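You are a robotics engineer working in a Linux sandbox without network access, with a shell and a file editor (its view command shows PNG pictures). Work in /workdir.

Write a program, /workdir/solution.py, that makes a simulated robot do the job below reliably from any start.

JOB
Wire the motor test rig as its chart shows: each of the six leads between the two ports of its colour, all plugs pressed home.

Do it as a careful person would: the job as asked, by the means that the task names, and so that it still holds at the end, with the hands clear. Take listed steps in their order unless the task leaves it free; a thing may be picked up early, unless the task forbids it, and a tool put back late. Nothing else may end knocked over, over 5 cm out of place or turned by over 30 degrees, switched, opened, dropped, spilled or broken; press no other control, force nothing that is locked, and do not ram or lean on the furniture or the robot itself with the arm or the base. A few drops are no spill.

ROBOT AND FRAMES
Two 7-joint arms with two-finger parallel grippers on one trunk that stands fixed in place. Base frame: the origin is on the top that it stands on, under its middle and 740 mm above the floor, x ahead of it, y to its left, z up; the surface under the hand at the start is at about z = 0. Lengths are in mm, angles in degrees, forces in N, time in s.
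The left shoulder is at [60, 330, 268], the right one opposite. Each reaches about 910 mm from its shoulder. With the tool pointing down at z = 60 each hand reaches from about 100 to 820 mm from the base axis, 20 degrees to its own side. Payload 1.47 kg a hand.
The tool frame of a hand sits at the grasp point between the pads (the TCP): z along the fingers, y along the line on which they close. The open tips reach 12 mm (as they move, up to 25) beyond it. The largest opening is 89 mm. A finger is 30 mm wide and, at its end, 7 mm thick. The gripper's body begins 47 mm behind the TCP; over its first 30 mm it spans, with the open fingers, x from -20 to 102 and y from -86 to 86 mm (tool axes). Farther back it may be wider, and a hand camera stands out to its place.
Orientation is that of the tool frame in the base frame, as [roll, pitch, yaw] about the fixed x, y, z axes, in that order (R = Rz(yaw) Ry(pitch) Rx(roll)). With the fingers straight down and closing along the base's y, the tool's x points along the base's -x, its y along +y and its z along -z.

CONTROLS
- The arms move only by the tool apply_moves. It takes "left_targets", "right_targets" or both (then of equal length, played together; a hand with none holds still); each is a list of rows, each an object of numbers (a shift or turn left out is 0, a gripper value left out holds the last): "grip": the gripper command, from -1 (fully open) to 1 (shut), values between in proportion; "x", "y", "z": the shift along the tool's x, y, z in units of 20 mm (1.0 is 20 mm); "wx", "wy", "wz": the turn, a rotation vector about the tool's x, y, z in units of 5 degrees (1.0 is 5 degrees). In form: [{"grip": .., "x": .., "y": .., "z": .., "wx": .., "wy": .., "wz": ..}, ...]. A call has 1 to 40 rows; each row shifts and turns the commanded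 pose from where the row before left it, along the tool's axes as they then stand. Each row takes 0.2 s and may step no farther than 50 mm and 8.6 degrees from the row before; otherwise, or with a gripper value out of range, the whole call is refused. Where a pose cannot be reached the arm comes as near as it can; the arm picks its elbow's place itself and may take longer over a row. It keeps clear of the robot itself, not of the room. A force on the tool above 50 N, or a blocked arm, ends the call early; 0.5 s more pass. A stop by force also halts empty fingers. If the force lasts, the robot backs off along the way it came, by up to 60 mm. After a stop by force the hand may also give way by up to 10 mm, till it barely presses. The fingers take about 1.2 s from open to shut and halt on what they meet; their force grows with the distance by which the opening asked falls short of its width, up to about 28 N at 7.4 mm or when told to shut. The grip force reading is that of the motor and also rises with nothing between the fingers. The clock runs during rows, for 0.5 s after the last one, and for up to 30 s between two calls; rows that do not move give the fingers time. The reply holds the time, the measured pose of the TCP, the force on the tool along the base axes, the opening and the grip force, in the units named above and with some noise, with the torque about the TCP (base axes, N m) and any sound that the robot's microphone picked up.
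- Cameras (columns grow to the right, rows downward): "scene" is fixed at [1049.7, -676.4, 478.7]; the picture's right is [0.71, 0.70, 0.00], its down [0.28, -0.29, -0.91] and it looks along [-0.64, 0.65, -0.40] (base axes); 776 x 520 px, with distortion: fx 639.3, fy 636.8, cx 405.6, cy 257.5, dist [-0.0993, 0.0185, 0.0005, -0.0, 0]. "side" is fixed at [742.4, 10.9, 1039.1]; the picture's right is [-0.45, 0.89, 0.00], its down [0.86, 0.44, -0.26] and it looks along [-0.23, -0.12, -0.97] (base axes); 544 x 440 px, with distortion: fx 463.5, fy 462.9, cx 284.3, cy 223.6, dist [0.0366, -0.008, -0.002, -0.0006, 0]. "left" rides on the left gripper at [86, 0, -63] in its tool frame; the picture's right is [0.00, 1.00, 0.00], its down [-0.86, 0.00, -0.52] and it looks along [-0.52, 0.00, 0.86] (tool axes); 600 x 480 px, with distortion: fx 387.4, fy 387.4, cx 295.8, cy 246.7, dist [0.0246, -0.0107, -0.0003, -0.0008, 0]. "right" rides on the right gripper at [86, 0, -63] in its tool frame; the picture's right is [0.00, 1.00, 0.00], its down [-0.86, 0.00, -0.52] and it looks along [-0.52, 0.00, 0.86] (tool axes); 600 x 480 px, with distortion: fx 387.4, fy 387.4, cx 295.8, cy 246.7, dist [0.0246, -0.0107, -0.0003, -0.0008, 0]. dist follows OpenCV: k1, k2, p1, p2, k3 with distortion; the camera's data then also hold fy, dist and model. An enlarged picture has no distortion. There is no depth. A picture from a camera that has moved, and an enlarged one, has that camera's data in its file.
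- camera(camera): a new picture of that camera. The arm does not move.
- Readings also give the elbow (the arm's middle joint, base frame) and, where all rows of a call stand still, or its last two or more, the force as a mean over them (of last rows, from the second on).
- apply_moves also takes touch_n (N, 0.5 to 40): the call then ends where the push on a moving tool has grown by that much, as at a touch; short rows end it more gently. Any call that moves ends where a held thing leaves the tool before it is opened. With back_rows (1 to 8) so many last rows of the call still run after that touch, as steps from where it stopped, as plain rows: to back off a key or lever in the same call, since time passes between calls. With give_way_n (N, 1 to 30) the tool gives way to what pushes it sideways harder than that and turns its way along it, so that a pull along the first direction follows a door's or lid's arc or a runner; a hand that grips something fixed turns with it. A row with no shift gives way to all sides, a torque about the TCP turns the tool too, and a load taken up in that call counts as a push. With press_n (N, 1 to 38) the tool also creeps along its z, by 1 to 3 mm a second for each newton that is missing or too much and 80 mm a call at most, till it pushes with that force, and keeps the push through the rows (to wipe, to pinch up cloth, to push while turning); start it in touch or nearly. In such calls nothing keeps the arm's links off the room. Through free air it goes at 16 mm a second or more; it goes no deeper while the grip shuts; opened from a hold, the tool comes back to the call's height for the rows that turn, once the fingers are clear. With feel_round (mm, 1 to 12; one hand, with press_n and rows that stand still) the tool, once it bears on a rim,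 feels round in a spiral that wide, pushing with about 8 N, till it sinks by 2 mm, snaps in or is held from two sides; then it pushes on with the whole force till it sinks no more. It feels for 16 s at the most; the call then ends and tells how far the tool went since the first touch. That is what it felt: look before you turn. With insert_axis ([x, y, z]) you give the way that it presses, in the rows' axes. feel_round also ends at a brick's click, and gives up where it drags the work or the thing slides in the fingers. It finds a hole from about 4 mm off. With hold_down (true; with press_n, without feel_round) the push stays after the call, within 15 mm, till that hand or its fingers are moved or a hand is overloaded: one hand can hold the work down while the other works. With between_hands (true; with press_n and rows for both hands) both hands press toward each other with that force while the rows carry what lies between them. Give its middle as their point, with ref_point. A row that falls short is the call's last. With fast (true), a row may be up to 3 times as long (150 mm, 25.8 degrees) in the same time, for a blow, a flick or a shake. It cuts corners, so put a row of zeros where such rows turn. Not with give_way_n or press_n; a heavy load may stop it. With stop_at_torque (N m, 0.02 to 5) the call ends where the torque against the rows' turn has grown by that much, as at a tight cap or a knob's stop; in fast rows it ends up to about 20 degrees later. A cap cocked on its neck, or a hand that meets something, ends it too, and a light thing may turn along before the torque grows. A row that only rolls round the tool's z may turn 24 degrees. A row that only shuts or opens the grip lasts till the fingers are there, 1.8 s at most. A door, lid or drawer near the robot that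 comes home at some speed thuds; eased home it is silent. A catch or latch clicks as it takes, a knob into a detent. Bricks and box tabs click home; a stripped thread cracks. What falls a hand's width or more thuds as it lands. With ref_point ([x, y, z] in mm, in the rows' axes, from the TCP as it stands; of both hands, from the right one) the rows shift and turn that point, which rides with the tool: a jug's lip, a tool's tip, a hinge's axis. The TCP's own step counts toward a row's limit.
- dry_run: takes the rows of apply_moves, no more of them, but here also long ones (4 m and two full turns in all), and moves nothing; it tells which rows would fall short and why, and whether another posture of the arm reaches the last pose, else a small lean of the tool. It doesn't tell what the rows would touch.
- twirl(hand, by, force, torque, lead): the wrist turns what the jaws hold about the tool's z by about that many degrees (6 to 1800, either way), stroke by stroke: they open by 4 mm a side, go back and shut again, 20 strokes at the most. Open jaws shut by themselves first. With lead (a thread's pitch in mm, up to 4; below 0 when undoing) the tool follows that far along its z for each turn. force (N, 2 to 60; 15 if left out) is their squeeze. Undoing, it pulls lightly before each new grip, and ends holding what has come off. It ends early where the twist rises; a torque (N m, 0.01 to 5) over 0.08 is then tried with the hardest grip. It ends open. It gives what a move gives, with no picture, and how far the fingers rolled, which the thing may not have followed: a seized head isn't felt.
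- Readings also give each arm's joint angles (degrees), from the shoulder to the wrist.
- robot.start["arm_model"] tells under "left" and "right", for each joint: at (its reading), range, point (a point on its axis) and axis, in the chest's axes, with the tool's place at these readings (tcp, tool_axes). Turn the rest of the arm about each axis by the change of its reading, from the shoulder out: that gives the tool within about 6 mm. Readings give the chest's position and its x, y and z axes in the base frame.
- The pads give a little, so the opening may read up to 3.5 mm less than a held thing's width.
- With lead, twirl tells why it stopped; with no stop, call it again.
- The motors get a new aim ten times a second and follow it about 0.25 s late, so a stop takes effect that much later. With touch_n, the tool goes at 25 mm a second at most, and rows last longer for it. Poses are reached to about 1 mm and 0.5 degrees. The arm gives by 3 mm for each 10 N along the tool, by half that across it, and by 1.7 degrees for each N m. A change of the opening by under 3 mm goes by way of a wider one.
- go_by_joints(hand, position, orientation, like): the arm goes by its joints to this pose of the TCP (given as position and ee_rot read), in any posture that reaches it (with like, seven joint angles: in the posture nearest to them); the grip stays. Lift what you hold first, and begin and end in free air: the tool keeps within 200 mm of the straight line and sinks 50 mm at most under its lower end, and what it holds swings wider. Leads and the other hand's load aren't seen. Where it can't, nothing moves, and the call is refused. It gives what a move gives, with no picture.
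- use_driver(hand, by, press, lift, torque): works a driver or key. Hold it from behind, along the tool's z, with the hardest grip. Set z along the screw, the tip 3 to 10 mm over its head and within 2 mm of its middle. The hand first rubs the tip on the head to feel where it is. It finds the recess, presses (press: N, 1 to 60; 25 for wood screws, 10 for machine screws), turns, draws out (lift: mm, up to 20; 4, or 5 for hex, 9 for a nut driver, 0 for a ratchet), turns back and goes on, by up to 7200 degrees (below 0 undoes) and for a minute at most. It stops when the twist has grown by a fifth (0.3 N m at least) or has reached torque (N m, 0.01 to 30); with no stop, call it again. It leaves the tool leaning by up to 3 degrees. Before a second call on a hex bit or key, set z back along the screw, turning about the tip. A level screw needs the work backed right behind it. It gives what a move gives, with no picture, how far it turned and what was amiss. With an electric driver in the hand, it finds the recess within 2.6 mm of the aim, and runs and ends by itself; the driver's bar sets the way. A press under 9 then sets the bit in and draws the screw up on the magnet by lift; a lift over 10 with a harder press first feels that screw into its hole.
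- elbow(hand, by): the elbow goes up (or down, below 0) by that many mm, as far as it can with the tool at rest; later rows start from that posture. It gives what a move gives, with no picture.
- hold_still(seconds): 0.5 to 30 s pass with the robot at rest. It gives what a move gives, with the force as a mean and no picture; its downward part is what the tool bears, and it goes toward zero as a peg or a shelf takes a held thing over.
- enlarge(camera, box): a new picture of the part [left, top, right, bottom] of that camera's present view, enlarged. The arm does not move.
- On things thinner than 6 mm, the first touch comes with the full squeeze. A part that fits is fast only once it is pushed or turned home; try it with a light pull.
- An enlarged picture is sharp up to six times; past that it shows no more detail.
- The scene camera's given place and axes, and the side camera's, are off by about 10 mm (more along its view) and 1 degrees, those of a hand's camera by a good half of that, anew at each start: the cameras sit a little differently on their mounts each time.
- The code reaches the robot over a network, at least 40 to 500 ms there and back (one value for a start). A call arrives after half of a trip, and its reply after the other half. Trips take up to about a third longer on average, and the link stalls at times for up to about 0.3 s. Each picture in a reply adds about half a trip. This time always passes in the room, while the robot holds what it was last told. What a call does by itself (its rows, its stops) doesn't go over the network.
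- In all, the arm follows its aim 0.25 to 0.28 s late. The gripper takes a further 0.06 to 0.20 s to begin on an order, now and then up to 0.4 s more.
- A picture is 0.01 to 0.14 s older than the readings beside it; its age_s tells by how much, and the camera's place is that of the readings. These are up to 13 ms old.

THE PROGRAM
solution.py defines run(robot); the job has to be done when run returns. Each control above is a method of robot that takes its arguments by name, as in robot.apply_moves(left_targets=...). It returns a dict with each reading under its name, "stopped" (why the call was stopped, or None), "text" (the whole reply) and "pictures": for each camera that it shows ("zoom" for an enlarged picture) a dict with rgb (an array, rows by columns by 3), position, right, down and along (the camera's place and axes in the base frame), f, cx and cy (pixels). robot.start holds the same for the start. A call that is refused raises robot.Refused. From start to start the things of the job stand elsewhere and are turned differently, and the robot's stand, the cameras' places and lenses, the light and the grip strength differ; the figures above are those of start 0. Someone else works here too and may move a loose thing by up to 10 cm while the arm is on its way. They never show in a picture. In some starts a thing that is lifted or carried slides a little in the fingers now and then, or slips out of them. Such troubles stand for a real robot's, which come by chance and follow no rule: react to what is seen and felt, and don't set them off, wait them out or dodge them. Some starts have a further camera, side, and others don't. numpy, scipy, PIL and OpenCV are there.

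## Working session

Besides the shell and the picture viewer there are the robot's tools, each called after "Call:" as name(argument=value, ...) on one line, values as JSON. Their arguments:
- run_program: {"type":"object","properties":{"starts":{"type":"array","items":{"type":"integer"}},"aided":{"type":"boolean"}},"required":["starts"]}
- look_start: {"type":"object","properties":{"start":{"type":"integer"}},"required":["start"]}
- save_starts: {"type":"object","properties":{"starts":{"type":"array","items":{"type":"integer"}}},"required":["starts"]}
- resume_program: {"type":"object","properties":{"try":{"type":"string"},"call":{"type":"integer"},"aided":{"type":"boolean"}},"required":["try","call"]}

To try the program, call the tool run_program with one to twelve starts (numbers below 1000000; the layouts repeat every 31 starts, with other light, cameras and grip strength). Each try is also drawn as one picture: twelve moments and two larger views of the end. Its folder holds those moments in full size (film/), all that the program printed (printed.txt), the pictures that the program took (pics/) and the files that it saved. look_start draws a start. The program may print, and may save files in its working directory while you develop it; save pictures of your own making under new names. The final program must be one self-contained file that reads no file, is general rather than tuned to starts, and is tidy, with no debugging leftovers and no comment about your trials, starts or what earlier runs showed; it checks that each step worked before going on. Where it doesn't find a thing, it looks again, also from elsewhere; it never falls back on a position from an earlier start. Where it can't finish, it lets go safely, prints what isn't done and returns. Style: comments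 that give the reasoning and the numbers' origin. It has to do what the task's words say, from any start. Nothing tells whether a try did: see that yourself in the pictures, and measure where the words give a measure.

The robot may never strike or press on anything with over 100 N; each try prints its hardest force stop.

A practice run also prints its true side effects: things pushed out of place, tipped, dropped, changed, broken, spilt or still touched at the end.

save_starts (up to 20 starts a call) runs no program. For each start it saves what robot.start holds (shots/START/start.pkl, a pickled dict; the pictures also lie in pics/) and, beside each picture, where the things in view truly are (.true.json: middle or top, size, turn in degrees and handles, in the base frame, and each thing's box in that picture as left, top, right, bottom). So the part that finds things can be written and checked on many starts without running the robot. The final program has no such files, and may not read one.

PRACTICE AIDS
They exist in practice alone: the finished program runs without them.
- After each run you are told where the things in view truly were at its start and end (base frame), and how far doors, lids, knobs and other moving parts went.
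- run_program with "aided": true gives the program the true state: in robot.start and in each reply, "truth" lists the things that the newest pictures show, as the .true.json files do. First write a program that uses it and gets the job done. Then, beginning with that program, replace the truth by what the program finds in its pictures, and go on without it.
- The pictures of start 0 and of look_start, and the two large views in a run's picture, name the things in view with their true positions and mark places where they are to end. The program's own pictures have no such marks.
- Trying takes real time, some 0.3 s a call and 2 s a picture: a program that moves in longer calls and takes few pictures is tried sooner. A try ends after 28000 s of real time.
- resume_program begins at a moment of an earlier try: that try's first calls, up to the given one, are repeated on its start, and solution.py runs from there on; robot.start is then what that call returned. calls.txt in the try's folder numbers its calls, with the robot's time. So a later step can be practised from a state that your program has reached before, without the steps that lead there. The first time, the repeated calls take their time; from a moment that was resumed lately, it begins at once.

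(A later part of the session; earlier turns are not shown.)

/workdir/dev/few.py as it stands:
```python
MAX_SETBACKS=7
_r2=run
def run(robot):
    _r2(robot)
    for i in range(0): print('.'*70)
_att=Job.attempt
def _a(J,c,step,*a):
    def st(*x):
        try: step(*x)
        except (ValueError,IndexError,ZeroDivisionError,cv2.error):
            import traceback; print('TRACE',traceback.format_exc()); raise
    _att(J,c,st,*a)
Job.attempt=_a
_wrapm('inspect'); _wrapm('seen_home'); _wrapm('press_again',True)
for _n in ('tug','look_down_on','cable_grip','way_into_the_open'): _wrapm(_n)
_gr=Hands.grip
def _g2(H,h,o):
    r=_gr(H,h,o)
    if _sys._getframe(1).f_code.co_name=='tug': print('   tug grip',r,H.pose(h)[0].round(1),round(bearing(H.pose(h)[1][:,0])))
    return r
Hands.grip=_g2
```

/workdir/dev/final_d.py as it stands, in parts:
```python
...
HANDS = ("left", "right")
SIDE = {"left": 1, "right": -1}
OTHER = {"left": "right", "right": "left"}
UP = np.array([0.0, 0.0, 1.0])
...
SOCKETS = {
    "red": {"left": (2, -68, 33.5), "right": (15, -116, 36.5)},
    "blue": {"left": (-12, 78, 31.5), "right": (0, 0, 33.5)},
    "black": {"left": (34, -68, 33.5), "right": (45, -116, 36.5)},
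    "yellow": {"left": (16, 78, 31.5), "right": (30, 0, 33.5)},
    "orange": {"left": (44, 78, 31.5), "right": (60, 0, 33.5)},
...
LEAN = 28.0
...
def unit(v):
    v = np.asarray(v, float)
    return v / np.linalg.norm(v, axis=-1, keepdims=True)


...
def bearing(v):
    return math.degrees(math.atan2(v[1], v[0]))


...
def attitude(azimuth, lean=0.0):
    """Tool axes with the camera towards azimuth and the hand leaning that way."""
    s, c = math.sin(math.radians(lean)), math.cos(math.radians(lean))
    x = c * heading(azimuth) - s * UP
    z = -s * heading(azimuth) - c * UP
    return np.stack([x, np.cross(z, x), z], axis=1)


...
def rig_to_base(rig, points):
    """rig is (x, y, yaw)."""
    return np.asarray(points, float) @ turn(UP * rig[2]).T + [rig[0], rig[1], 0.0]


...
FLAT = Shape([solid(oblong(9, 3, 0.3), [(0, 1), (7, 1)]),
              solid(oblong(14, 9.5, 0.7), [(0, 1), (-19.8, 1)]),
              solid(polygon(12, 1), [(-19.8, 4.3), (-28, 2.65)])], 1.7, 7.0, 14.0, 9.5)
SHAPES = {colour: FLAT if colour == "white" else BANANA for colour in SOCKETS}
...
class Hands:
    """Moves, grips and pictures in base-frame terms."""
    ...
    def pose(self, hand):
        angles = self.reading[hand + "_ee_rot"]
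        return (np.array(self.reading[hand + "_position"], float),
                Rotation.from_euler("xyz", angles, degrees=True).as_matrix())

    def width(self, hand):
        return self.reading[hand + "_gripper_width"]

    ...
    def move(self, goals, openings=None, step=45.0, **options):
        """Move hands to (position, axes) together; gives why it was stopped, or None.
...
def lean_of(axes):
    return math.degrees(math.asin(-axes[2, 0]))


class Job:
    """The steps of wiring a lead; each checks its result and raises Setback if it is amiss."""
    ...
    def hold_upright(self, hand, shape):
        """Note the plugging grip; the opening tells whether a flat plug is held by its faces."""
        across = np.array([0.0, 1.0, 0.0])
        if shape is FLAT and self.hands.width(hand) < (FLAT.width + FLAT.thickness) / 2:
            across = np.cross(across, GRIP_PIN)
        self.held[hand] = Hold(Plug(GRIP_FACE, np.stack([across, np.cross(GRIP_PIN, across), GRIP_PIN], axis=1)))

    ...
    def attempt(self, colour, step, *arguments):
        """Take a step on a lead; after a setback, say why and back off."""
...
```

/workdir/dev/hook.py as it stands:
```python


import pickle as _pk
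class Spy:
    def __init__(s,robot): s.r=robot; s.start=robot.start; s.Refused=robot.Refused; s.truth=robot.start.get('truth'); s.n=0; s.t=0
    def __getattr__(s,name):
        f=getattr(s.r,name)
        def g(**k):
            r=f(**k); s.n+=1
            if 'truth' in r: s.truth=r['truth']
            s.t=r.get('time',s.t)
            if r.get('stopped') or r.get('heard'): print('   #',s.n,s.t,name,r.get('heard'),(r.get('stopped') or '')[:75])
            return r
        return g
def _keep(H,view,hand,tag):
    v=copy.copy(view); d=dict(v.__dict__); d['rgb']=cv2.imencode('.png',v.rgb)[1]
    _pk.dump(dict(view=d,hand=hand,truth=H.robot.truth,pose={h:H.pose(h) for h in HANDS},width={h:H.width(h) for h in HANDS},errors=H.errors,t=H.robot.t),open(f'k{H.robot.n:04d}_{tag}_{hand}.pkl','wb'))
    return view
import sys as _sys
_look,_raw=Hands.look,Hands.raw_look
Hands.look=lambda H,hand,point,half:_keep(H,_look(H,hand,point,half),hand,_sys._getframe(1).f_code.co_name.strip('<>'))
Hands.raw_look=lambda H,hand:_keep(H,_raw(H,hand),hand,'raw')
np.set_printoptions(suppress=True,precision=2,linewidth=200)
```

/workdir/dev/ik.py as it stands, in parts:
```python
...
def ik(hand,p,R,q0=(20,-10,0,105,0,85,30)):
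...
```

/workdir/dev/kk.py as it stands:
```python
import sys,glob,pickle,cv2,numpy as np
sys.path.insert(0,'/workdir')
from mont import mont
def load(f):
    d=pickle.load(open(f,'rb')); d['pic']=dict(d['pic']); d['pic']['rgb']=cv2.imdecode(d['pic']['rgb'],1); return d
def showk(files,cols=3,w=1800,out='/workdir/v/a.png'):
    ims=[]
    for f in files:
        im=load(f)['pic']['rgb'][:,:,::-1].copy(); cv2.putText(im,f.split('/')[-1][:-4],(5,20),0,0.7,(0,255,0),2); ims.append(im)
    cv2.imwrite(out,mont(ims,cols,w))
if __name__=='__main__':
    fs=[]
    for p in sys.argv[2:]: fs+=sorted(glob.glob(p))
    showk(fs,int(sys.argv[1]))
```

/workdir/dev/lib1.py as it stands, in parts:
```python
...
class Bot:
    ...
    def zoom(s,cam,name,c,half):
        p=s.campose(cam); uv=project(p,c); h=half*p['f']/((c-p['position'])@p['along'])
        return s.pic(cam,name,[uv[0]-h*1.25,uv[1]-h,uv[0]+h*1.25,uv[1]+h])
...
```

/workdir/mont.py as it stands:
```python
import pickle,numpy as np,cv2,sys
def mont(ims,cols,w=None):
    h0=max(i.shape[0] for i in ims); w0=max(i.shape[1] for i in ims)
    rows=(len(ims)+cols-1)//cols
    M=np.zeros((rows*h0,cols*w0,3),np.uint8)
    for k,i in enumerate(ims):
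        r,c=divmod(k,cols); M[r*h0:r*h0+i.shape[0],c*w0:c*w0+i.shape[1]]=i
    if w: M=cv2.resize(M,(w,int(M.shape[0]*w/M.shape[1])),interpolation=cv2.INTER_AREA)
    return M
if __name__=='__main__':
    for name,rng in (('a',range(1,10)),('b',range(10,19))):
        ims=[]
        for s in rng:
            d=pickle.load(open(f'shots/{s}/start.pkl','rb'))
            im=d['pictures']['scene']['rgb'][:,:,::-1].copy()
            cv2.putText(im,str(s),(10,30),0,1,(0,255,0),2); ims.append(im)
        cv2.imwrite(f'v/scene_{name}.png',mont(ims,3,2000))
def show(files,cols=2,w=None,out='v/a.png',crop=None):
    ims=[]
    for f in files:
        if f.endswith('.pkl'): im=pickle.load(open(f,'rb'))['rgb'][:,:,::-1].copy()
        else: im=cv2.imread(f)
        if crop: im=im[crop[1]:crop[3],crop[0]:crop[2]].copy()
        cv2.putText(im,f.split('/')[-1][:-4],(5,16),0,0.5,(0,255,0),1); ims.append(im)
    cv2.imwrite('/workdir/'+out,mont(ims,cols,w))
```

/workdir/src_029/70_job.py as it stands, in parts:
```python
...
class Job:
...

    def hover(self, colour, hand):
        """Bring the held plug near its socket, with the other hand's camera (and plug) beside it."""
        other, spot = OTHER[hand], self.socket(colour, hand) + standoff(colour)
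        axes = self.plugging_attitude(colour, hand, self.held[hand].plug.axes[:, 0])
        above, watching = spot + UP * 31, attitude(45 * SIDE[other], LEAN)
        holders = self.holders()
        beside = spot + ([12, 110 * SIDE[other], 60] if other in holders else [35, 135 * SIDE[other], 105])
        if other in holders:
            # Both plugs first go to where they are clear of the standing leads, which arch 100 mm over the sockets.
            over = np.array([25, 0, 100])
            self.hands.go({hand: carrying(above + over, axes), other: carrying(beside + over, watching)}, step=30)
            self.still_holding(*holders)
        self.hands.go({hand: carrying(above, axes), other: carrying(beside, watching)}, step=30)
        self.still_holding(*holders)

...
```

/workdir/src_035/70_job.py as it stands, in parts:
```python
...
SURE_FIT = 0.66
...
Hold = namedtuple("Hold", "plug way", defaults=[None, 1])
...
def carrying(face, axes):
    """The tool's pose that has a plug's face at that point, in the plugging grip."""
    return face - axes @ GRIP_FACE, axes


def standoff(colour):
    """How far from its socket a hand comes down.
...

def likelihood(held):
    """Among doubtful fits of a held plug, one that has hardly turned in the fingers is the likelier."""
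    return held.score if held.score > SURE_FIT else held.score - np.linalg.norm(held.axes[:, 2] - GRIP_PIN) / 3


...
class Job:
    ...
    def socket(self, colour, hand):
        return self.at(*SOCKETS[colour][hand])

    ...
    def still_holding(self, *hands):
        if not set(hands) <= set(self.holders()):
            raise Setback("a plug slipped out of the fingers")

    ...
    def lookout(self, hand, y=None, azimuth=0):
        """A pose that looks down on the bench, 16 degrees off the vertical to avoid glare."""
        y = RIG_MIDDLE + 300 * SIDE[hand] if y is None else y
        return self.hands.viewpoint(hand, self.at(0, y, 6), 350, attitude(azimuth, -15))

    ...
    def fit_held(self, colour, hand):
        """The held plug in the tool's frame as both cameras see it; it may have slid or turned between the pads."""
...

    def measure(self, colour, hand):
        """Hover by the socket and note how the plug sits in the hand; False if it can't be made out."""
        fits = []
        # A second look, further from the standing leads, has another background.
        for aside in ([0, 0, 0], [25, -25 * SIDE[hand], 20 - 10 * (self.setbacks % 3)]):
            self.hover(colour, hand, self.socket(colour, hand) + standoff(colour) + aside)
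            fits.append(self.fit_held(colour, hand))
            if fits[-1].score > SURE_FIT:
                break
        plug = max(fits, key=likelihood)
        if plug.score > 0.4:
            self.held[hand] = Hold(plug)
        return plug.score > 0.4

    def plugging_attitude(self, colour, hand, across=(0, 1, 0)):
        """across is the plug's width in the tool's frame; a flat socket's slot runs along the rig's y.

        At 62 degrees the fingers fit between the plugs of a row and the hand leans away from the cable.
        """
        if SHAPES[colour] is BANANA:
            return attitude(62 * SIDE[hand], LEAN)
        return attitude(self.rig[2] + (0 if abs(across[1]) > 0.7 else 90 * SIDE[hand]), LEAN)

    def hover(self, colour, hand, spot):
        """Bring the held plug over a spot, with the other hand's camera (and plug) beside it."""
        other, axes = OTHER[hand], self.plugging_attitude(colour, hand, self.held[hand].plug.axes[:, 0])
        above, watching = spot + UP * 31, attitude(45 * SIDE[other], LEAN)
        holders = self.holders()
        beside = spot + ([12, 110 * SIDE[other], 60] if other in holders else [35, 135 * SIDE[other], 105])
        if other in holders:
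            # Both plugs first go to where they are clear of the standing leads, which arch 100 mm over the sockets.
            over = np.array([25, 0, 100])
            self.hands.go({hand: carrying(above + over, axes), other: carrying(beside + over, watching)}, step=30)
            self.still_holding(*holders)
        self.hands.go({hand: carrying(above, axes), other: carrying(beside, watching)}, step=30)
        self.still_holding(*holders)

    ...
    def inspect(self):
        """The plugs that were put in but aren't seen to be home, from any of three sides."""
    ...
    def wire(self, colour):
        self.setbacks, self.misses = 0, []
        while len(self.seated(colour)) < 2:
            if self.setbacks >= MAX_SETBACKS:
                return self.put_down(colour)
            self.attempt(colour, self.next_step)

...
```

View /workdir/v/a.png

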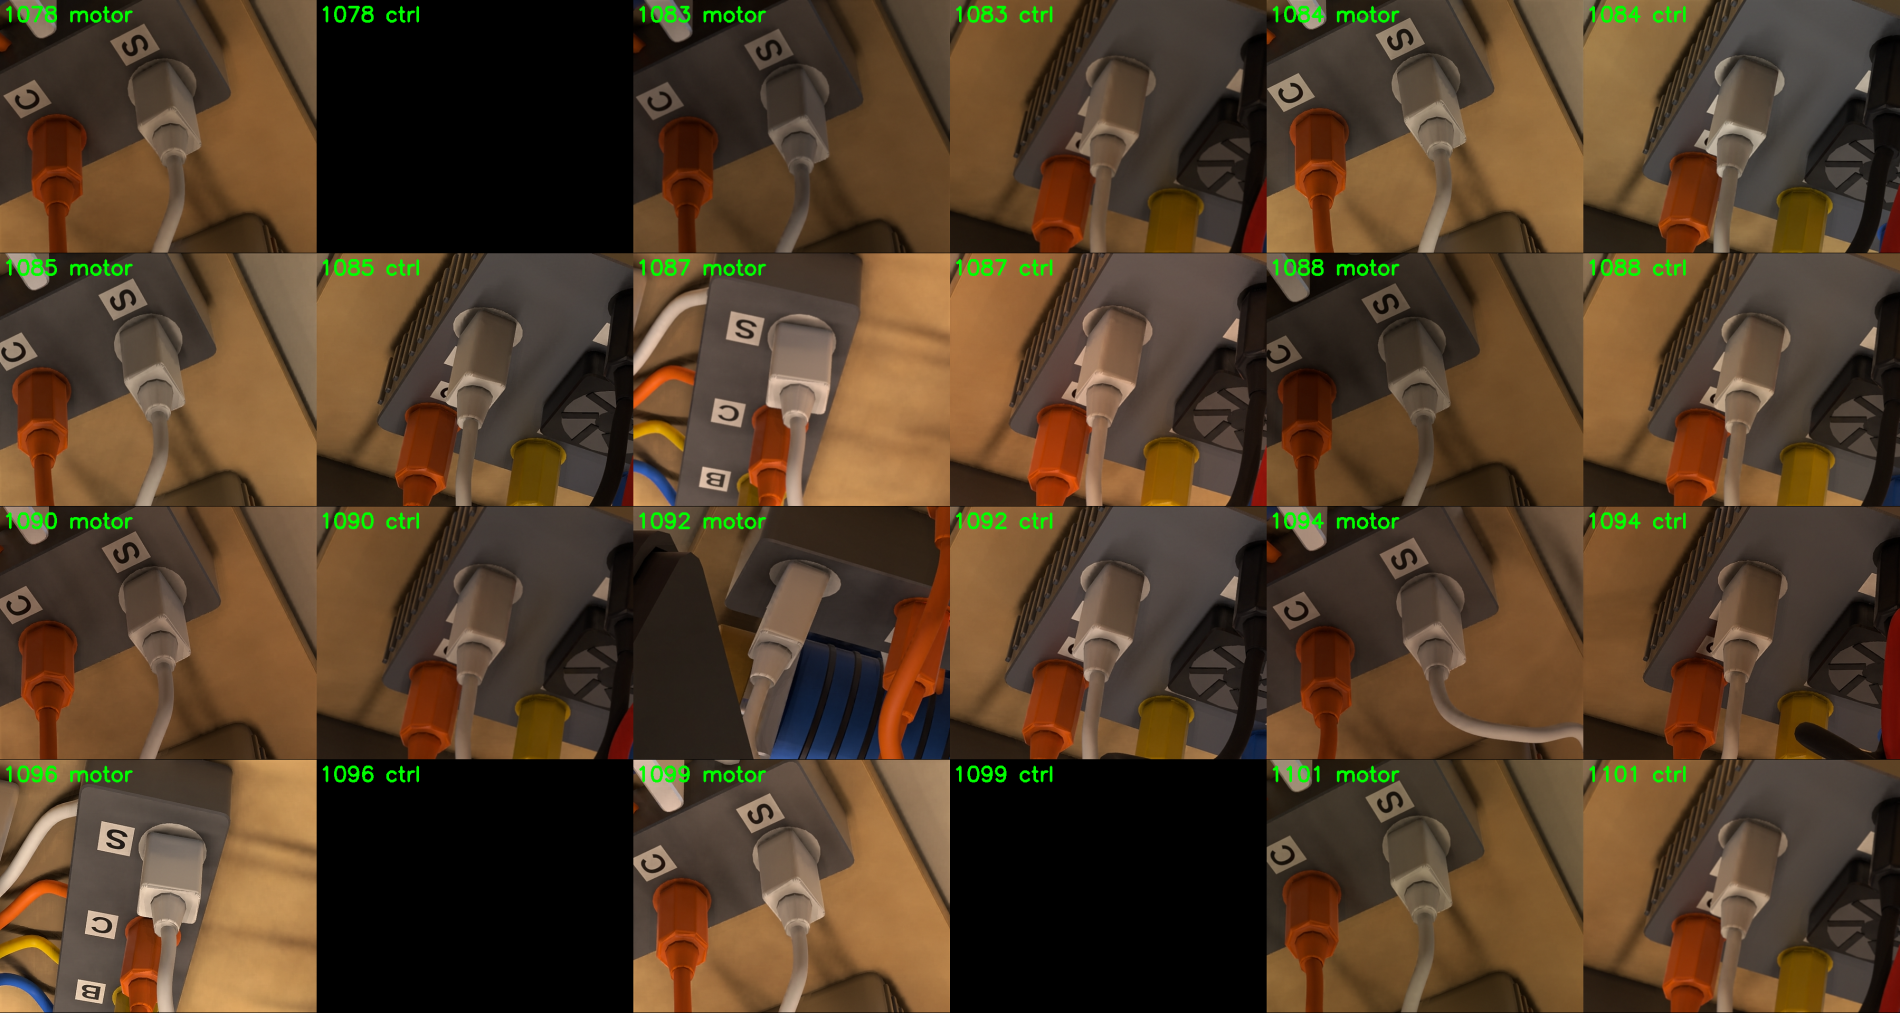

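```bash
cd /workdir && sed -i 's/-o)<12\]/-o)<17]/' dev/whites.py && python3 - <<'EOF'
import glob,cv2,sys
sys.path.insert(0,'.'); from mont import mont
fs=sorted(glob.glob('runs/035_start1096/pics/*zoom.png'),key=lambda f:int(f.split('/')[-1].split('_')[0]))[-6:]
cv2.imwrite('v/a.png',mont([cv2.imread(f) for f in fs],6,1800))
EOF
cat dev/recal.py dev/cal1052.py; cat build.sh; sed -n 395,424p runs/035_start1094/calls.txt | awk '{printf "%s %s %s; ", $1,$2,$4}'
```

```text
# offline: repeat a try's calibration from its saved pictures
import sys; sys.path.insert(0,'/workdir/dev')
from env import *
import json
def pic(f):
    d=json.load(open(f[:-4]+'.json')); d['rgb']=cv2.imread(f)[:,:,::-1].copy(); return View(d)
def recal(run,rig):
    fs=sorted([f for f in glob.glob(f'/workdir/runs/{run}/pics/*.png') if f.endswith(('left.png','right.png'))],key=lambda f:int(f.split('/')[-1].split('_')[0]))
    fs=[f for f in fs if 3<int(f.split('/')[-1].split('_')[0])][:6]
    rig=np.array(rig,float); errors={h:np.zeros(7) for h in HANDS}; S=[]
    middle=rig_to_base(rig,SOCKET_POINTS.mean(axis=0))
    for group in (fs[:4],fs[4:]):
        for f in group:
            hand=f[:-4].split('_')[-1]; raw=pic(f); v=raw.corrected(errors[hand])
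            g,_=match_rig(v,middle,(25,25),rig[2]+np.array([-2,0,2])); seen=sight_sockets(v,g)
            if len(seen)>=4: S.append((hand,raw,seen))
        rig,errors,m=solve_rig(S,rig)
    return rig,errors,m
if __name__=='__main__':
    rig,e,m=recal(sys.argv[1],[float(x) for x in sys.argv[2:5]])
    print('#',m); print('_RIG=np.array(%s)'%rig.round(3).tolist()); print('_ERR={h:np.array(v) for h,v in %s.items()}'%{h:e[h].round(3).tolist() for h in e})
_RIG=np.array([448.296, -21.935, 0.123])
_ERR={h:np.array(v) for h,v in {'left': [-6.733, -1.103, -9.352, 0.87, -0.983, -0.75, 0.852], 'right': [-3.58, 0.568, -3.301, 1.009, 0.47, -0.076, 2.379]}.items()}
#!/bin/bash
cd /workdir
if [ "$1" = final ]; then cat src/*.py > solution.py; else cat src/*.py dev/hook.py dev/trace.py "$@" > solution.py; fi
python -c "import solution" && wc -l solution.py
395 713.8 apply_moves; 396 715.2 hold_still; 397 715.6 enlarge; 398 724.8 apply_moves; 399 725.3 enlarge; 400 738.0 apply_moves; 401 738.4 enlarge; 402 748.0 apply_moves; 403 750.1 apply_moves; 404 751.3 apply_moves; 405 752.4 apply_moves; 406 754.2 apply_moves; 407 755.7 apply_moves; 408 757.2 apply_moves; 409 758.5 apply_moves; 410 761.9 apply_moves; 411 763.4 apply_moves; 412 763.8 enlarge; 413 765.7 apply_moves; 414 767.1 hold_still; 415 767.6 enlarge; 416 777.5 apply_moves; 417 777.9 enlarge; 418 788.6 apply_moves; 419 790.6 apply_moves; 420 792.3 apply_moves; 421 797.5 apply_moves; 422 798.6 apply_moves; 423 800.5 hold_still; 424 801.8 apply_moves; 
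```

View /workdir/v/a.png

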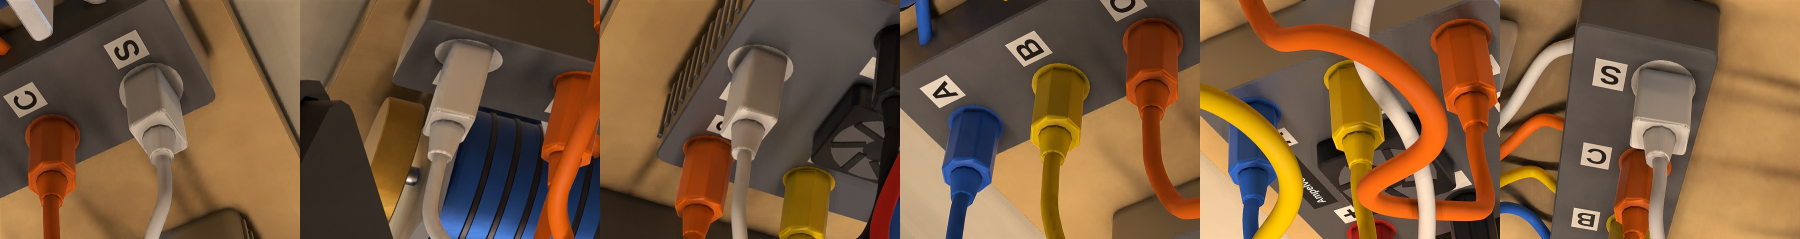

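```bash
cd /workdir && python3 dev/recal.py 035_start1094 448 29 0 > dev/cal1094.py; cat dev/cal1094.py; cat > dev/x_reach.py <<'EOF'

def run(robot):
    R=Spy(robot); H=Hands(R); H.errors=_ERR; J=Job(H,_RIG); c='white'
    J.home={(c,h) for c in SOCKETS for h in HANDS if c!='white'}
    for k in HANDS:
        J.tint[k]=np.array([200.,170,130]); J.hold_upright(k,FLAT)
        print(k,H.pose(k)[0].round(0),round(bearing(H.pose(k)[1][:,0])),round(lean_of(H.pose(k)[1])),H.width(k),H.reading[k+'_joint angles'],H.reading[k+'_elbow'])
    R.camera(camera='scene')
    J.attempt(c,J.next_step); print(H.reading['text'][:900]); R.camera(camera='scene')
    for k in HANDS: print(k,H.pose(k)[0].round(0),round(bearing(H.pose(k)[1][:,0])),H.reading[k+'_joint angles'],H.reading[k+'_elbow'])
_g0=Hands.go
def _g1(H,goals,*a,**k):
    try: _g0(H,goals,*a,**k)
    except Setback: print(H.reading['text'][:600]); raise
Hands.go=_g1
EOF
./build.sh dev/few.py dev/cal1094.py dev/x_reach.py
```

```text
# 0.165642258787841
_RIG=np.array([448.437, 29.76, 0.081])
_ERR={h:np.array(v) for h,v in {'left': [4.42, 3.471, -6.619, 0.542, 0.019, 0.223, -0.161], 'right': [-4.215, -2.988, -1.324, 0.308, -0.34, -0.63, -0.655]}.items()}
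1763 solution.py
```

Call:
resume_program(try="035_start1094", call=420)

```text
start 1094: the program ran to its end; ended at 803 s after 7 calls; force stops 0; side effects: rig white lead a is still touched; rig white lead b is still touched; picture: runs/036_start1094/film.png
truly, at the start (base frame, mm): red lead middle [355.0, -284.0, 10.0]; red plug middle [466.0, -291.0, 6.0], turned -93.0 degrees; red plug middle [245.0, -278.0, 6.0], turned 87.0 degrees; black lead middle [413.0, -348.0, 3.0]; black plug middle [523.0, -355.0, 6.0], turned -93.0 degrees; black plug middle [302.0, -342.0, 6.0], turned 87.0 degrees; blue lead middle [347.0, 275.0, 8.0]; blue plug middle [458.0, 269.0, 6.0], turned -93.0 degrees; blue plug middle [237.0, 281.0, 6.0], turned 87.0 degrees; yellow lead middle [452.0, 340.0, 3.0]; yellow plug middle [562.0, 333.0, 6.0], turned -94.0 degrees; yellow plug middle [341.0, 346.0, 6.0], turned 86.0 degrees; orange lead middle [439.0, 283.0, 3.0]; orange plug middle [549.0, 261.0, 6.0], turned -97.0 degrees; orange plug middle [330.0, 287.0, 6.0], turned 83.0 degrees; sensor lead middle [422.0, -295.0, 2.0]
truly, at the end (base frame, mm): red lead middle [470.0, -55.0, 82.0]; red plug middle [463.0, -87.0, 45.0], turned 168.0 degrees; red plug middle [450.0, -39.0, 42.0], turned 16.0 degrees; black lead middle [494.0, -67.0, 102.0]; black plug middle [493.0, -87.0, 45.0], turned -155.0 degrees; black plug middle [482.0, -39.0, 42.0], turned 15.0 degrees; blue lead middle [448.0, 71.0, 100.0]; blue plug middle [436.0, 107.0, 40.0], turned 7.0 degrees; blue plug middle [448.0, 29.0, 42.0], turned 165.0 degrees; yellow lead middle [477.0, 80.0, 96.0]; yellow plug middle [464.0, 107.0, 40.0], turned 62.0 degrees; yellow plug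 middle [478.0, 29.0, 42.0], turned 165.0 degrees; orange lead middle [493.0, 72.0, 99.0]; orange plug middle [492.0, 107.0, 40.0], turned 18.0 degrees; orange plug middle [508.0, 29.0, 42.0], turned 162.0 degrees; sensor lead middle [558.0, 27.0, 230.0]
left [ 470. -170.  257.] 70 15 14.0 [18.7, 35.8, 40.8, 73.7, -10.1, 70.1, 125.3] [242.0, 232.5, 483.1]
right [ 454. -221.  111.] -112 44 14.2 [-53.7, -2.2, 52.2, 147.0, 70.1, 48.0, 52.7] [108.4, -325.0, 563.3]
>> 3 0 plug_in white right elb 483 563
   GO FAIL right [580. -12. 197.] off [ -8.8 -11.7  -5.8] [-2.7  0.8 -5.5] [17.9, 67.3, 35.4, 21.4, -13.9, 117.6, 41.6]
   GO FAIL left [591. 101. 226.] off [-2.  -4.1 -0.1] [ 0.4 -0.2  0.4] [-15.0, 39.9, 44.4, 74.2, -0.6, 85.1, 70.0]
time: 800.5
left_position: [588.9, 97.2, 226.3]
left_ee_rot: [179.8, 27.8, 45.5]
left_force: [0.8, -0.3, 0.3]
left_ft_torque: [-0.01, 0.02, -0.02]
left_gripper_width: 14.0
left_grip_force: 28.2
left_joint angles: [-15.0, 39.9, 44.4, 74.2, -0.6, 85.1, 70.0]
left_elbow: [279.9, 350.2, 469.6]
right_position: [571.5, -23.8, 191.6]
right_ee_rot: [179.7, 28.8, -6.2]
right_force: [-0.4, 0.2, 1.2]
right_ft_torque: [0.0, 0.01, 0.03]
right_gripper_width: 14.2
right_grip_force: 28.0
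right_joint angles: [17.9, 67.3, 35.4, 21.4, -13.9, 117.6, 41.6]
right_elbow: [322.9, -216.4, 340.9]
right hand out of reac
white lead: a pose was out of reach
time: 802.5
left_position: [589.0, 96.7, 226.7]
left_ee_rot: [179.7, 27.8, 45.5]
left_force: [-0.4, 0.4, -0.4]
left_mean force: [-0.29, 0.02, -0.03]
left_ft_torque: [0.01, 0.02, -0.01]
left_gripper_width: 14.0
left_grip_force: 27.5
left_joint angles: [-15.0, 39.8, 44.5, 74.2, -0.6, 85.1, 70.1]
left_elbow: [280.8, 350.0, 467.5]
right_position: [571.5, -23.8, 191.6]
right_ee_rot: [179.7, 28.8, -6.2]
right_force: [0.2, -0.2, -1.2]
right_mean force: [0.14, -0.25, 0.09]
right_ft_torque: [0.01, -0.02, -0.03]
right_gripper_width: 14.2
right_grip_force: 28.0
right_joint angles: [17.9, 67.3, 35.4, 21.4, -13.9, 117.6, 41.6]
right_elbow: [322.9, -216.4, 340.9]
chest position: [-0.0, 0.1, 267.8]
chest axes: [[1.0, 0.0, 0.0], [0.0, 1.0, 0.0], [0.0, 0.0, 1.0]]
left [589.  97. 227.] 46 [-15.0, 39.8, 44.5, 74.2, -0.6, 85.1, 70.1] [280.8, 350.0, 467.5]
right [572. -24. 192.] -6 [17.9, 67.3, 35.4, 21.4, -13.9, 117.6, 41.6] [322.9, -216.4, 340.9]
```

```bash
cd /workdir && cat dev/ik.py | head -60; cat dev/t_ik.py | head -30; cat dev/env.py; ls shots | head -3
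```

```text
exec(open('/workdir/dev/env.py').read())
_M=pickle.load(open('/workdir/shots/0/start.pkl','rb'))['arm_model']
def fk(hand,q):
    m=_M[hand]; R=np.eye(3); t=np.zeros(3); pts=[]
    for j in range(7):
        p=np.array(m['point'][j]); a=unit(m['axis'][j]); Rj=turn(a*(q[j]-m['at'][j]))
        pts.append(R@p+t+[0,0,268]); t=t+R@(p-Rj@p); R=R@Rj
    return R@np.array(m['tcp'])+t+[0,0,268],R@np.array(m['tool_axes']).T,pts
def ik(hand,p,R,q0=(20,-10,0,105,0,85,30)):
    lo,hi=np.array(_M[hand]['range']).T
    def f(q):
        a,b,pts=fk(hand,q); return np.r_[a-p,3*turn_of(b.T@R),0.01*(q[2]),0.003*(q[3]-100)]
    best=None
    for j7 in (30,-60,120):
        q=np.array(q0,float); q[6]=j7
        s=least_squares(f,q,bounds=(lo+4,hi-4))
        if best is None or s.cost<best.cost: best=s
        if s.cost<0.5: break
    return best.x,np.linalg.norm(best.fun[:6]),fk(hand,best.x)[2][3]
exec(open('/workdir/dev/ik.py').read())
GRIP_PIN = np.array([math.sin(math.radians(LEAN)), 0, math.cos(math.radians(LEAN))])
GRIP_FACE = np.array([8, 0, FINGER_TIP]) + GRIP_PIN * ((FINGER_HALF - 8) * GRIP_PIN[0] + 3.5)
def show(n,h,p,R):
    q,e,el=ik(h,p,R); print(f'{n:30s}',h,p.round(0),q.round(0),round(e,1),el.round(0))
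for rig in ((398,-21.5,0),(448,-21.5,0),(448,29,0)):
  print(rig)
  for taker in HANDS:
    holder=OTHER[taker]
    for off in (263,235):
        ex=rig_to_base(rig,[-5,-32+off*SIDE[holder],160]); R=attitude(68*SIDE[taker],LEAN)
        show(f'first take {off}',taker,ex+[0,-20*SIDE[taker],-15]-R@GRIP_FACE,R)
        for z,lean in ((160,0),(100,0),(100,12)):
            ex=rig_to_base(rig,[-5,-32+off*SIDE[taker],z]); away=70*SIDE[holder]
            show(f'second hold {off} {z} {lean}',holder,ex+72*heading(away)+155*UP,attitude(away,lean))
import sys,glob,pickle,time,os
sys.path.insert(0,'/workdir/dev'); sys.path.insert(0,'/workdir')
for _f in sorted(glob.glob('/workdir/src/[0-4]*.py')): exec(compile(open(_f).read(),_f,'exec'))
from kk import load,showk
from mont import mont
np.set_printoptions(suppress=True,precision=2,linewidth=200)
def fingers(pose,w):
    p,R=pose
    return [p+np.array([[x,s*y,z] for z in (FINGER_TIP,-30) for x in (-15,15) for y in (w/2,w/2+8)])@R.T for s in (1,-1)]
def kview(d,covers=(),err=None):
    v=View(d['pic'])
    if err is None: v.place,v.axes=d['place'],d['axes']; v.focal=d.get('focal',v.focal)
    else: v=v.corrected(err)
    v.covers=covers; return v
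def tplugs(d,col):
    out=[]
    for t in d['truth']:
        if t['name']==col+' plug':
            A=turn(UP*t['yaw'])@turn([t['tilt'],0,0])@np.diag([1.,-1,-1]); out.append(Plug(np.array(t['centre'])+A[:,2]*7.5,A))
    return out
def draw(view,shape,plugs,cols=((0,255,0),(255,0,255),(0,255,255)),label=''):
    im=view.rgb[:,:,::-1].copy()
    for i,pl in enumerate(plugs):
        pts,_,_=outline(shape,pl,view.place,view.covers)
        for u,v in view.project(pl.face+pts@pl.axes.T): cv2.circle(im,(int(round(u)),int(round(v))),1,cols[min(i,len(cols)-1)],-1)
    cv2.putText(im,label,(5,20),0,0.6,(0,255,0),2)
    return im
def ang(a,b): return math.degrees(math.acos(np.clip(a@b,-1,1)))
def nload(f):
    d=pickle.load(open(f,'rb')); v=View.__new__(View); v.__dict__.update(d['view']); v.rgb=cv2.imdecode(v.rgb,1); d['v']=v; return d
def shown(files,cols=4,w=2000,out='/workdir/v/a.png'):
    ims=[]
    for f in files:
        im=nload(f)['v'].rgb[:,:,::-1].copy(); cv2.putText(im,f.split('/')[-2][4:]+' '+f.split('/')[-1][:-4],(5,20),0,0.6,(0,255,0),2); ims.append(im)
    cv2.imwrite(out,mont(ims,cols,w))
0
1
10
```

```bash
cd /workdir && cat > dev/t_reach.py <<'EOF'
exec(open('/workdir/dev/ik.py').read())
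exec(open('/workdir/src/50_hands.py').read()); exec(open('/workdir/src/70_job.py').read())
def wrist(hand,p,R):
    """distance shoulder -> joint 6's point, the wrist turned to keep it shortest is ignored: use ik's residual too"""
    q,e,el=ik(hand,p,R); return q,e
def margin(hand,p,R):
    sh=np.array([60,330*SIDE[hand],268.]); u=unit(p-sh); lo,hi=-40,120
    for _ in range(7):
        m=(lo+hi)/2
        if ik(hand,p+m*u,R)[1]<0.5: lo=m
        else: hi=m
    return round(lo)
print('failed pose',margin('right',np.array([580,-12,197.]),attitude(0,28)), 'reached',margin('right',np.array([571.5,-23.8,191.6]),attitude(-6,28.8)))
for rig in ((448,29,0),(448,-21.5,0)):
  for colour in ('white','orange'):
    for hand in HANDS:
      for az in ((0,90) if colour=='white' else (62,)):
        s=rig_to_base(rig,SOCKETS[colour][hand]); A=attitude(az*SIDE[hand],LEAN); out=[]
        for off in ([40,0,31],[65,0,131],[40,0,131],[65,-25*SIDE[hand],51],[90,-25*SIDE[hand],151],[40,25*SIDE[hand],51],[20,40*SIDE[hand],170]):
            off=np.array(off,float)-([40,0,0] if colour!='white' else 0)
            out.append(margin(hand,*carrying(s+off,A)))
        print(rig,colour,hand,az,out,flush=True)
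EOF
timeout 500 python3 dev/t_reach.py
```

```text
failed pose -19 reached 1
(448, 29, 0) white left 0 [55, 8, 32, 18, -31, 61, 51]
(448, 29, 0) white left 90 [119, 119, 119, 119, 119, 119, 119]
(448, 29, 0) white right 0 [28, -18, 5, -11, -40, 36, 29]
(448, 29, 0) white right 90 [119, 119, 119, 119, 119, 119, 119]
(448, 29, 0) orange left 62 [119, 119, 119, 119, 119, 119, 119]
(448, 29, 0) orange right 62 [119, 119, 119, 119, 86, 119, 119]
(448, -21.5, 0) white left 0 [36, -11, 14, -2, -40, 42, 35]
(448, -21.5, 0) white left 90 [119, 119, 119, 119, 119, 119, 119]
(448, -21.5, 0) white right 0 [50, 4, 28, 11, -38, 58, 48]
(448, -21.5, 0) white right 90 [119, 119, 119, 119, 119, 119, 119]
(448, -21.5, 0) orange left 62 [119, 119, 119, 119, 119, 119, 119]
(448, -21.5, 0) orange right 62 [119, 119, 119, 119, 109, 119, 119]
```

```bash
cd /workdir && python3 - <<'EOF'
p='src/70_job.py'; s=open(p).read()
old=s[s.index('    def measure'):s.index('    def plugging_attitude')]
new='''    def measure(self, colour, hand):
        """Hover by the socket and note how the plug sits in the hand; False if it can't be made out."""
        self.hover(colour, hand)
        plug = self.fit_held(colour, hand)
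        if plug.score <= SURE_FIT:
            # A second look, from further in and higher up, has another background.
            aside = clearance(colour) + [0, -25 * SIDE[hand], 20 - 10 * (self.setbacks % 3)]
            self.hands.move({each: (position + aside, axes) for each, (position, axes) in self.hands.aim.items()},
                            step=15)
            self.still_holding(hand)
            plug = max(plug, self.fit_held(colour, hand), key=likelihood)
        if plug.score > 0.4:
            self.held[hand] = Hold(plug)
        return plug.score > 0.4

'''
s=s.replace(old,new)
s=s.replace('''    def hover(self, colour, hand, spot):
        """Bring the held plug over a spot, with the other hand's camera (and plug) beside it."""
        other, axes = OTHER[hand], self.plugging_attitude(colour, hand, self.held[hand].plug.axes[:, 0])
        above, watching = spot + UP * 31, attitude(45 * SIDE[other], LEAN)
        holders = self.holders()
''','''    def hover(self, colour, hand):
        """Bring the held plug down by its socket, with the other hand's camera (and plug) beside it."""
        other, axes = OTHER[hand], self.plugging_attitude(colour, hand, self.held[hand].plug.axes[:, 0])
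        spot, holders = self.socket(colour, hand) + standoff(colour), self.holders()
        above, watching = spot + UP * 31, attitude(45 * SIDE[other], LEAN)
''')
s=s.replace('''            over = np.array([25, 0, 100])
''','''            over = clearance(colour) + UP * 100
''')
s=s.replace('''def likelihood(held):''','''def clearance(colour, hand):
    """The shift from the standoff to where a hand is well clear of the standing leads.

    A flat plug's standoff is that already, and its arm, leaning straight to the front,
    has only 5 mm of reach to spare above it; 15 mm towards its own side make that 14.
    """
    return np.array([0.0, 15.0 * SIDE[hand], 0.0] if SHAPES[colour] is FLAT else [25.0, 0.0, 0.0])


def likelihood(held):''')
s=s.replace('over = clearance(colour) +','over = clearance(colour, hand) +')
s=s.replace("aside = clearance(colour) + [0, -25 * SIDE[hand], 20 - 10 * (self.setbacks % 3)]","aside = np.array([0 if SHAPES[colour] is FLAT else 25, -25 * SIDE[hand], 20 - 10 * (self.setbacks % 3)])")
open(p,'w').write(s)
EOF
python3 - <<'EOF'
s=open('/workdir/dev/t_reach.py').read()
s=s[:s.index("print('failed")]+'''
for rig in ((448,29,0),(448,-21.5,0)):
    for hand in HANDS:
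        s=rig_to_base(rig,SOCKETS['white'][hand]); A=attitude(0,LEAN); S=SIDE[hand]
        print(rig,hand,[margin(hand,*carrying(s+off,A)) for off in ([40,15*S,131],[40,-25*S,51],[41,40*S,140],[21,40*S,130])],
              'lean33',margin(hand,*carrying(s+[0,0,10],attitude(0,33))), 'yaw',[margin(hand,*carrying(s+[0,0,10],attitude(a,33))) for a in (-25,25)],
              'other',[margin(OTHER[hand],*carrying(s+off,attitude(-45*S,LEAN))) for off in ([52,-95*S,160],[75,-160*S,125])],flush=True)
'''
exec(s)
EOF
```

```text
(448, 29, 0) left [38, 42, 41, 65] lean33 75 yaw [61, 114] other [48, 56]
(448, 29, 0) right [12, 12, 20, 41] lean33 46 yaw [94, 21] other [89, 89]
(448, -21.5, 0) left [20, 21, 25, 48] lean33 55 yaw [35, 99] other [65, 70]
(448, -21.5, 0) right [34, 36, 39, 61] lean33 70 yaw [114, 50] other [74, 80]
```

```bash
cd /workdir && python3 - <<'EOF'
p='src/70_job.py'; s=open(p).read()
s=s.replace(s[s.index('def clearance'):s.index('def likelihood')],'')
s=s.replace('''            over = clearance(colour, hand) + UP * 100
''','''            # A flat plug's standoff is far enough to the front: by the arm's model, 12 mm of reach are left there.
            over = np.array([0, 15 * SIDE[hand], 100] if SHAPES[colour] is FLAT else [25, 0, 100])
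''')
s=s.replace("# A second look, from further in and higher up, has another background.","# A second look, aside and higher up, has another background.")
open(p,'w').write(s)
EOF
sed -n '/def measure/,/def plug_in/p' src/70_job.py; cat > dev/x_reach.py <<'EOF'

SURE_FIT=0.95
def run(robot):
    R=Spy(robot); H=Hands(R); H.errors=_ERR; J=Job(H,_RIG); c='white'
    J.home={(c,h) for c in SOCKETS for h in HANDS if c!='white'}
    for k in HANDS:
        J.tint[k]=np.array([200.,170,130]); J.hold_upright(k,FLAT)
    J.wire(c); H.move({h:J.lookout(h) for h in HANDS}); J.inspect()
Job.seen_home=lambda J,c,h,f=Job.seen_home: True if c!='white' else f(J,c,h)
EOF
./build.sh dev/few.py dev/cal1094.py dev/x_reach.py
```

```text
    def measure(self, colour, hand):
        """Hover by the socket and note how the plug sits in the hand; False if it can't be made out."""
        self.hover(colour, hand)
        plug = self.fit_held(colour, hand)
        if plug.score <= SURE_FIT:
            # A second look, aside and higher up, has another background.
            aside = np.array([0 if SHAPES[colour] is FLAT else 25, -25 * SIDE[hand], 20 - 10 * (self.setbacks % 3)])
            self.hands.move({each: (position + aside, axes) for each, (position, axes) in self.hands.aim.items()},
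                            step=15)
            self.still_holding(hand)
            plug = max(plug, self.fit_held(colour, hand), key=likelihood)
        if plug.score > 0.4:
            self.held[hand] = Hold(plug)
        return plug.score > 0.4

    def plugging_attitude(self, colour, hand, across=(0, 1, 0)):
        """across is the plug's width in the tool's frame; a flat socket's slot runs along the rig's y.

        At 62 degrees the fingers fit between the plugs of a row and the hand leans away from the cable.
        """
        if SHAPES[colour] is BANANA:
            return attitude(62 * SIDE[hand], LEAN)
        return attitude(self.rig[2] + (0 if abs(across[1]) > 0.7 else 90 * SIDE[hand]), LEAN)

    def hover(self, colour, hand):
        """Bring the held plug down by its socket, with the other hand's camera (and plug) beside it."""
        other, axes = OTHER[hand], self.plugging_attitude(colour, hand, self.held[hand].plug.axes[:, 0])
        spot, holders = self.socket(colour, hand) + standoff(colour), self.holders()
        above, watching = spot + UP * 31, attitude(45 * SIDE[other], LEAN)
        beside = spot + ([12, 110 * SIDE[other], 60] if other in holders else [35, 135 * SIDE[other], 105])
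        if other in holders:
            # Both plugs first go to where they are clear of the standing leads, which arch 100 mm over the sockets.
            # A flat plug's standoff is far enough to the front: by the arm's model, 12 mm of reach are left there.
            over = np.array([0, 15 * SIDE[hand], 100] if SHAPES[colour] is FLAT else [25, 0, 100])
            self.hands.go({hand: carrying(above + over, axes), other: carrying(beside + over, watching)}, step=30)
            self.still_holding(*holders)
        self.hands.go({hand: carrying(above, axes), other: carrying(beside, watching)}, step=30)
        self.still_holding(*holders)

    def plug_in(self, colour, hand):
1759 solution.py
```

Call:
resume_program(try="035_start1094", call=420)

```text
start 1094: the program ran to its end; ended at 901 s after 43 calls; force stops 0; side effects: none; picture: runs/037_start1094/film.png
truly, at the start (base frame, mm): red lead middle [355.0, -284.0, 10.0]; red plug middle [466.0, -291.0, 6.0], turned -93.0 degrees; red plug middle [245.0, -278.0, 6.0], turned 87.0 degrees; black lead middle [413.0, -348.0, 3.0]; black plug middle [523.0, -355.0, 6.0], turned -93.0 degrees; black plug middle [302.0, -342.0, 6.0], turned 87.0 degrees; blue lead middle [347.0, 275.0, 8.0]; blue plug middle [458.0, 269.0, 6.0], turned -93.0 degrees; blue plug middle [237.0, 281.0, 6.0], turned 87.0 degrees; yellow lead middle [452.0, 340.0, 3.0]; yellow plug middle [562.0, 333.0, 6.0], turned -94.0 degrees; yellow plug middle [341.0, 346.0, 6.0], turned 86.0 degrees; orange lead middle [439.0, 283.0, 3.0]; orange plug middle [549.0, 261.0, 6.0], turned -97.0 degrees; orange plug middle [330.0, 287.0, 6.0], turned 83.0 degrees; sensor lead middle [422.0, -295.0, 2.0]
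truly, at the end (base frame, mm): red lead middle [470.0, -55.0, 82.0]; red plug middle [463.0, -87.0, 45.0], turned 168.0 degrees; red plug middle [450.0, -39.0, 42.0], turned 16.0 degrees; black lead middle [494.0, -67.0, 102.0]; black plug middle [493.0, -87.0, 45.0], turned -155.0 degrees; black plug middle [482.0, -39.0, 42.0], turned 15.0 degrees; blue lead middle [448.0, 71.0, 100.0]; blue plug middle [436.0, 107.0, 40.0], turned 7.0 degrees; blue plug middle [448.0, 29.0, 42.0], turned 165.0 degrees; yellow lead middle [477.0, 80.0, 96.0]; yellow plug middle [464.0, 107.0, 40.0], turned 62.0 degrees; yellow plug middle [478.0, 29.0, 42.0], turned 165.0 degrees; orange lead middle [493.0, 72.0, 99.0]; orange plug middle [492.0, 107.0, 40.0], turned 17.0 degrees; orange plug middle [508.0, 29.0, 42.0], turned 162.0 degrees; sensor lead middle [500.0, 46.0, 90.0]
>> 2 0 plug_in white right elb 483 563
   6 fit_held white right -> P([11.8 -1.  29.4] pin[ 0.5  -0.    0.87] w86 s0.66) inhand [ 0.6 -1.  -1.8] [ 0.03 -0.   -0.01]
   9 fit_held white right -> P([11.9 -1.2 30.4] pin[ 0.5  -0.    0.87] w87 s0.69) inhand [ 0.7 -1.2 -0.9] [ 0.03 -0.   -0.01]
   14 enter white right -> None (np.float64(5.2), array([-1.8,  0.6,  6. ]))
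   # 15 836.3 apply_moves snap 
   17 press_home white right 7 -> True 
   SEATED white right [ 0.1  0.4 -0.3] [-3.8 -1.2 13.6] 838.8
>> 21 845.0 plug_in white left elb 471 424
   24 fit_held white left -> P([ 9.4 -1.  33.1] pin[ 0.47 -0.    0.89] w93 s0.70) inhand [-1.8 -1.   1.8] [-0. -0.  0.]
   27 fit_held white left -> P([ 9.5 -1.1 33.4] pin[ 0.46 -0.    0.89] w92 s0.77) inhand [-1.7 -1.1  2.1] [-0.01 -0.    0.01]
   32 enter white left -> None (np.float64(5.1), array([-0.8, -0.4,  5.2]))
   # 33 882.2 apply_moves snap 
   35 press_home white left 21 -> True 
   SEATED white left [ 0.1 -0.2 -0.4] [-3.8  2.1 13.3] 884.7
   42 seen_home white left -> True 
   43 seen_home white right -> True 
   43 inspect -> []
```

```bash
cd /workdir && ./build.sh final && awk 'length>120' solution.py | wc -l; grep -n -i -E "trial|earlier run|start [0-9]|starts|debug|todo|truth|pickle|tried|observed" solution.py; python3 - <<'EOF'
import ast,re
src=open('/workdir/solution.py').read(); t=ast.parse(src)
names=[n.name for n in ast.walk(t) if isinstance(n,(ast.FunctionDef,ast.ClassDef))]
names+=[x.id for n in t.body if isinstance(n,ast.Assign) for x in n.targets if isinstance(x,ast.Name)]
names+=[a.asname or a.name for n in t.body if isinstance(n,(ast.Import,ast.ImportFrom)) for a in n.names]
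print('unused:',[n for n in names if len(re.findall(r'\b'+n+r'\b',src))<2])
EOF
cp solution.py dev/final_e.py; cp -r src src_038
```

```text
1653 solution.py
0
360:    Swarms of poses are tried, each round drawn about the best of the last, on
1080:        # A plug that lies against the board is first pulled into the open; after a miss, the other way is tried.
unused: []
```

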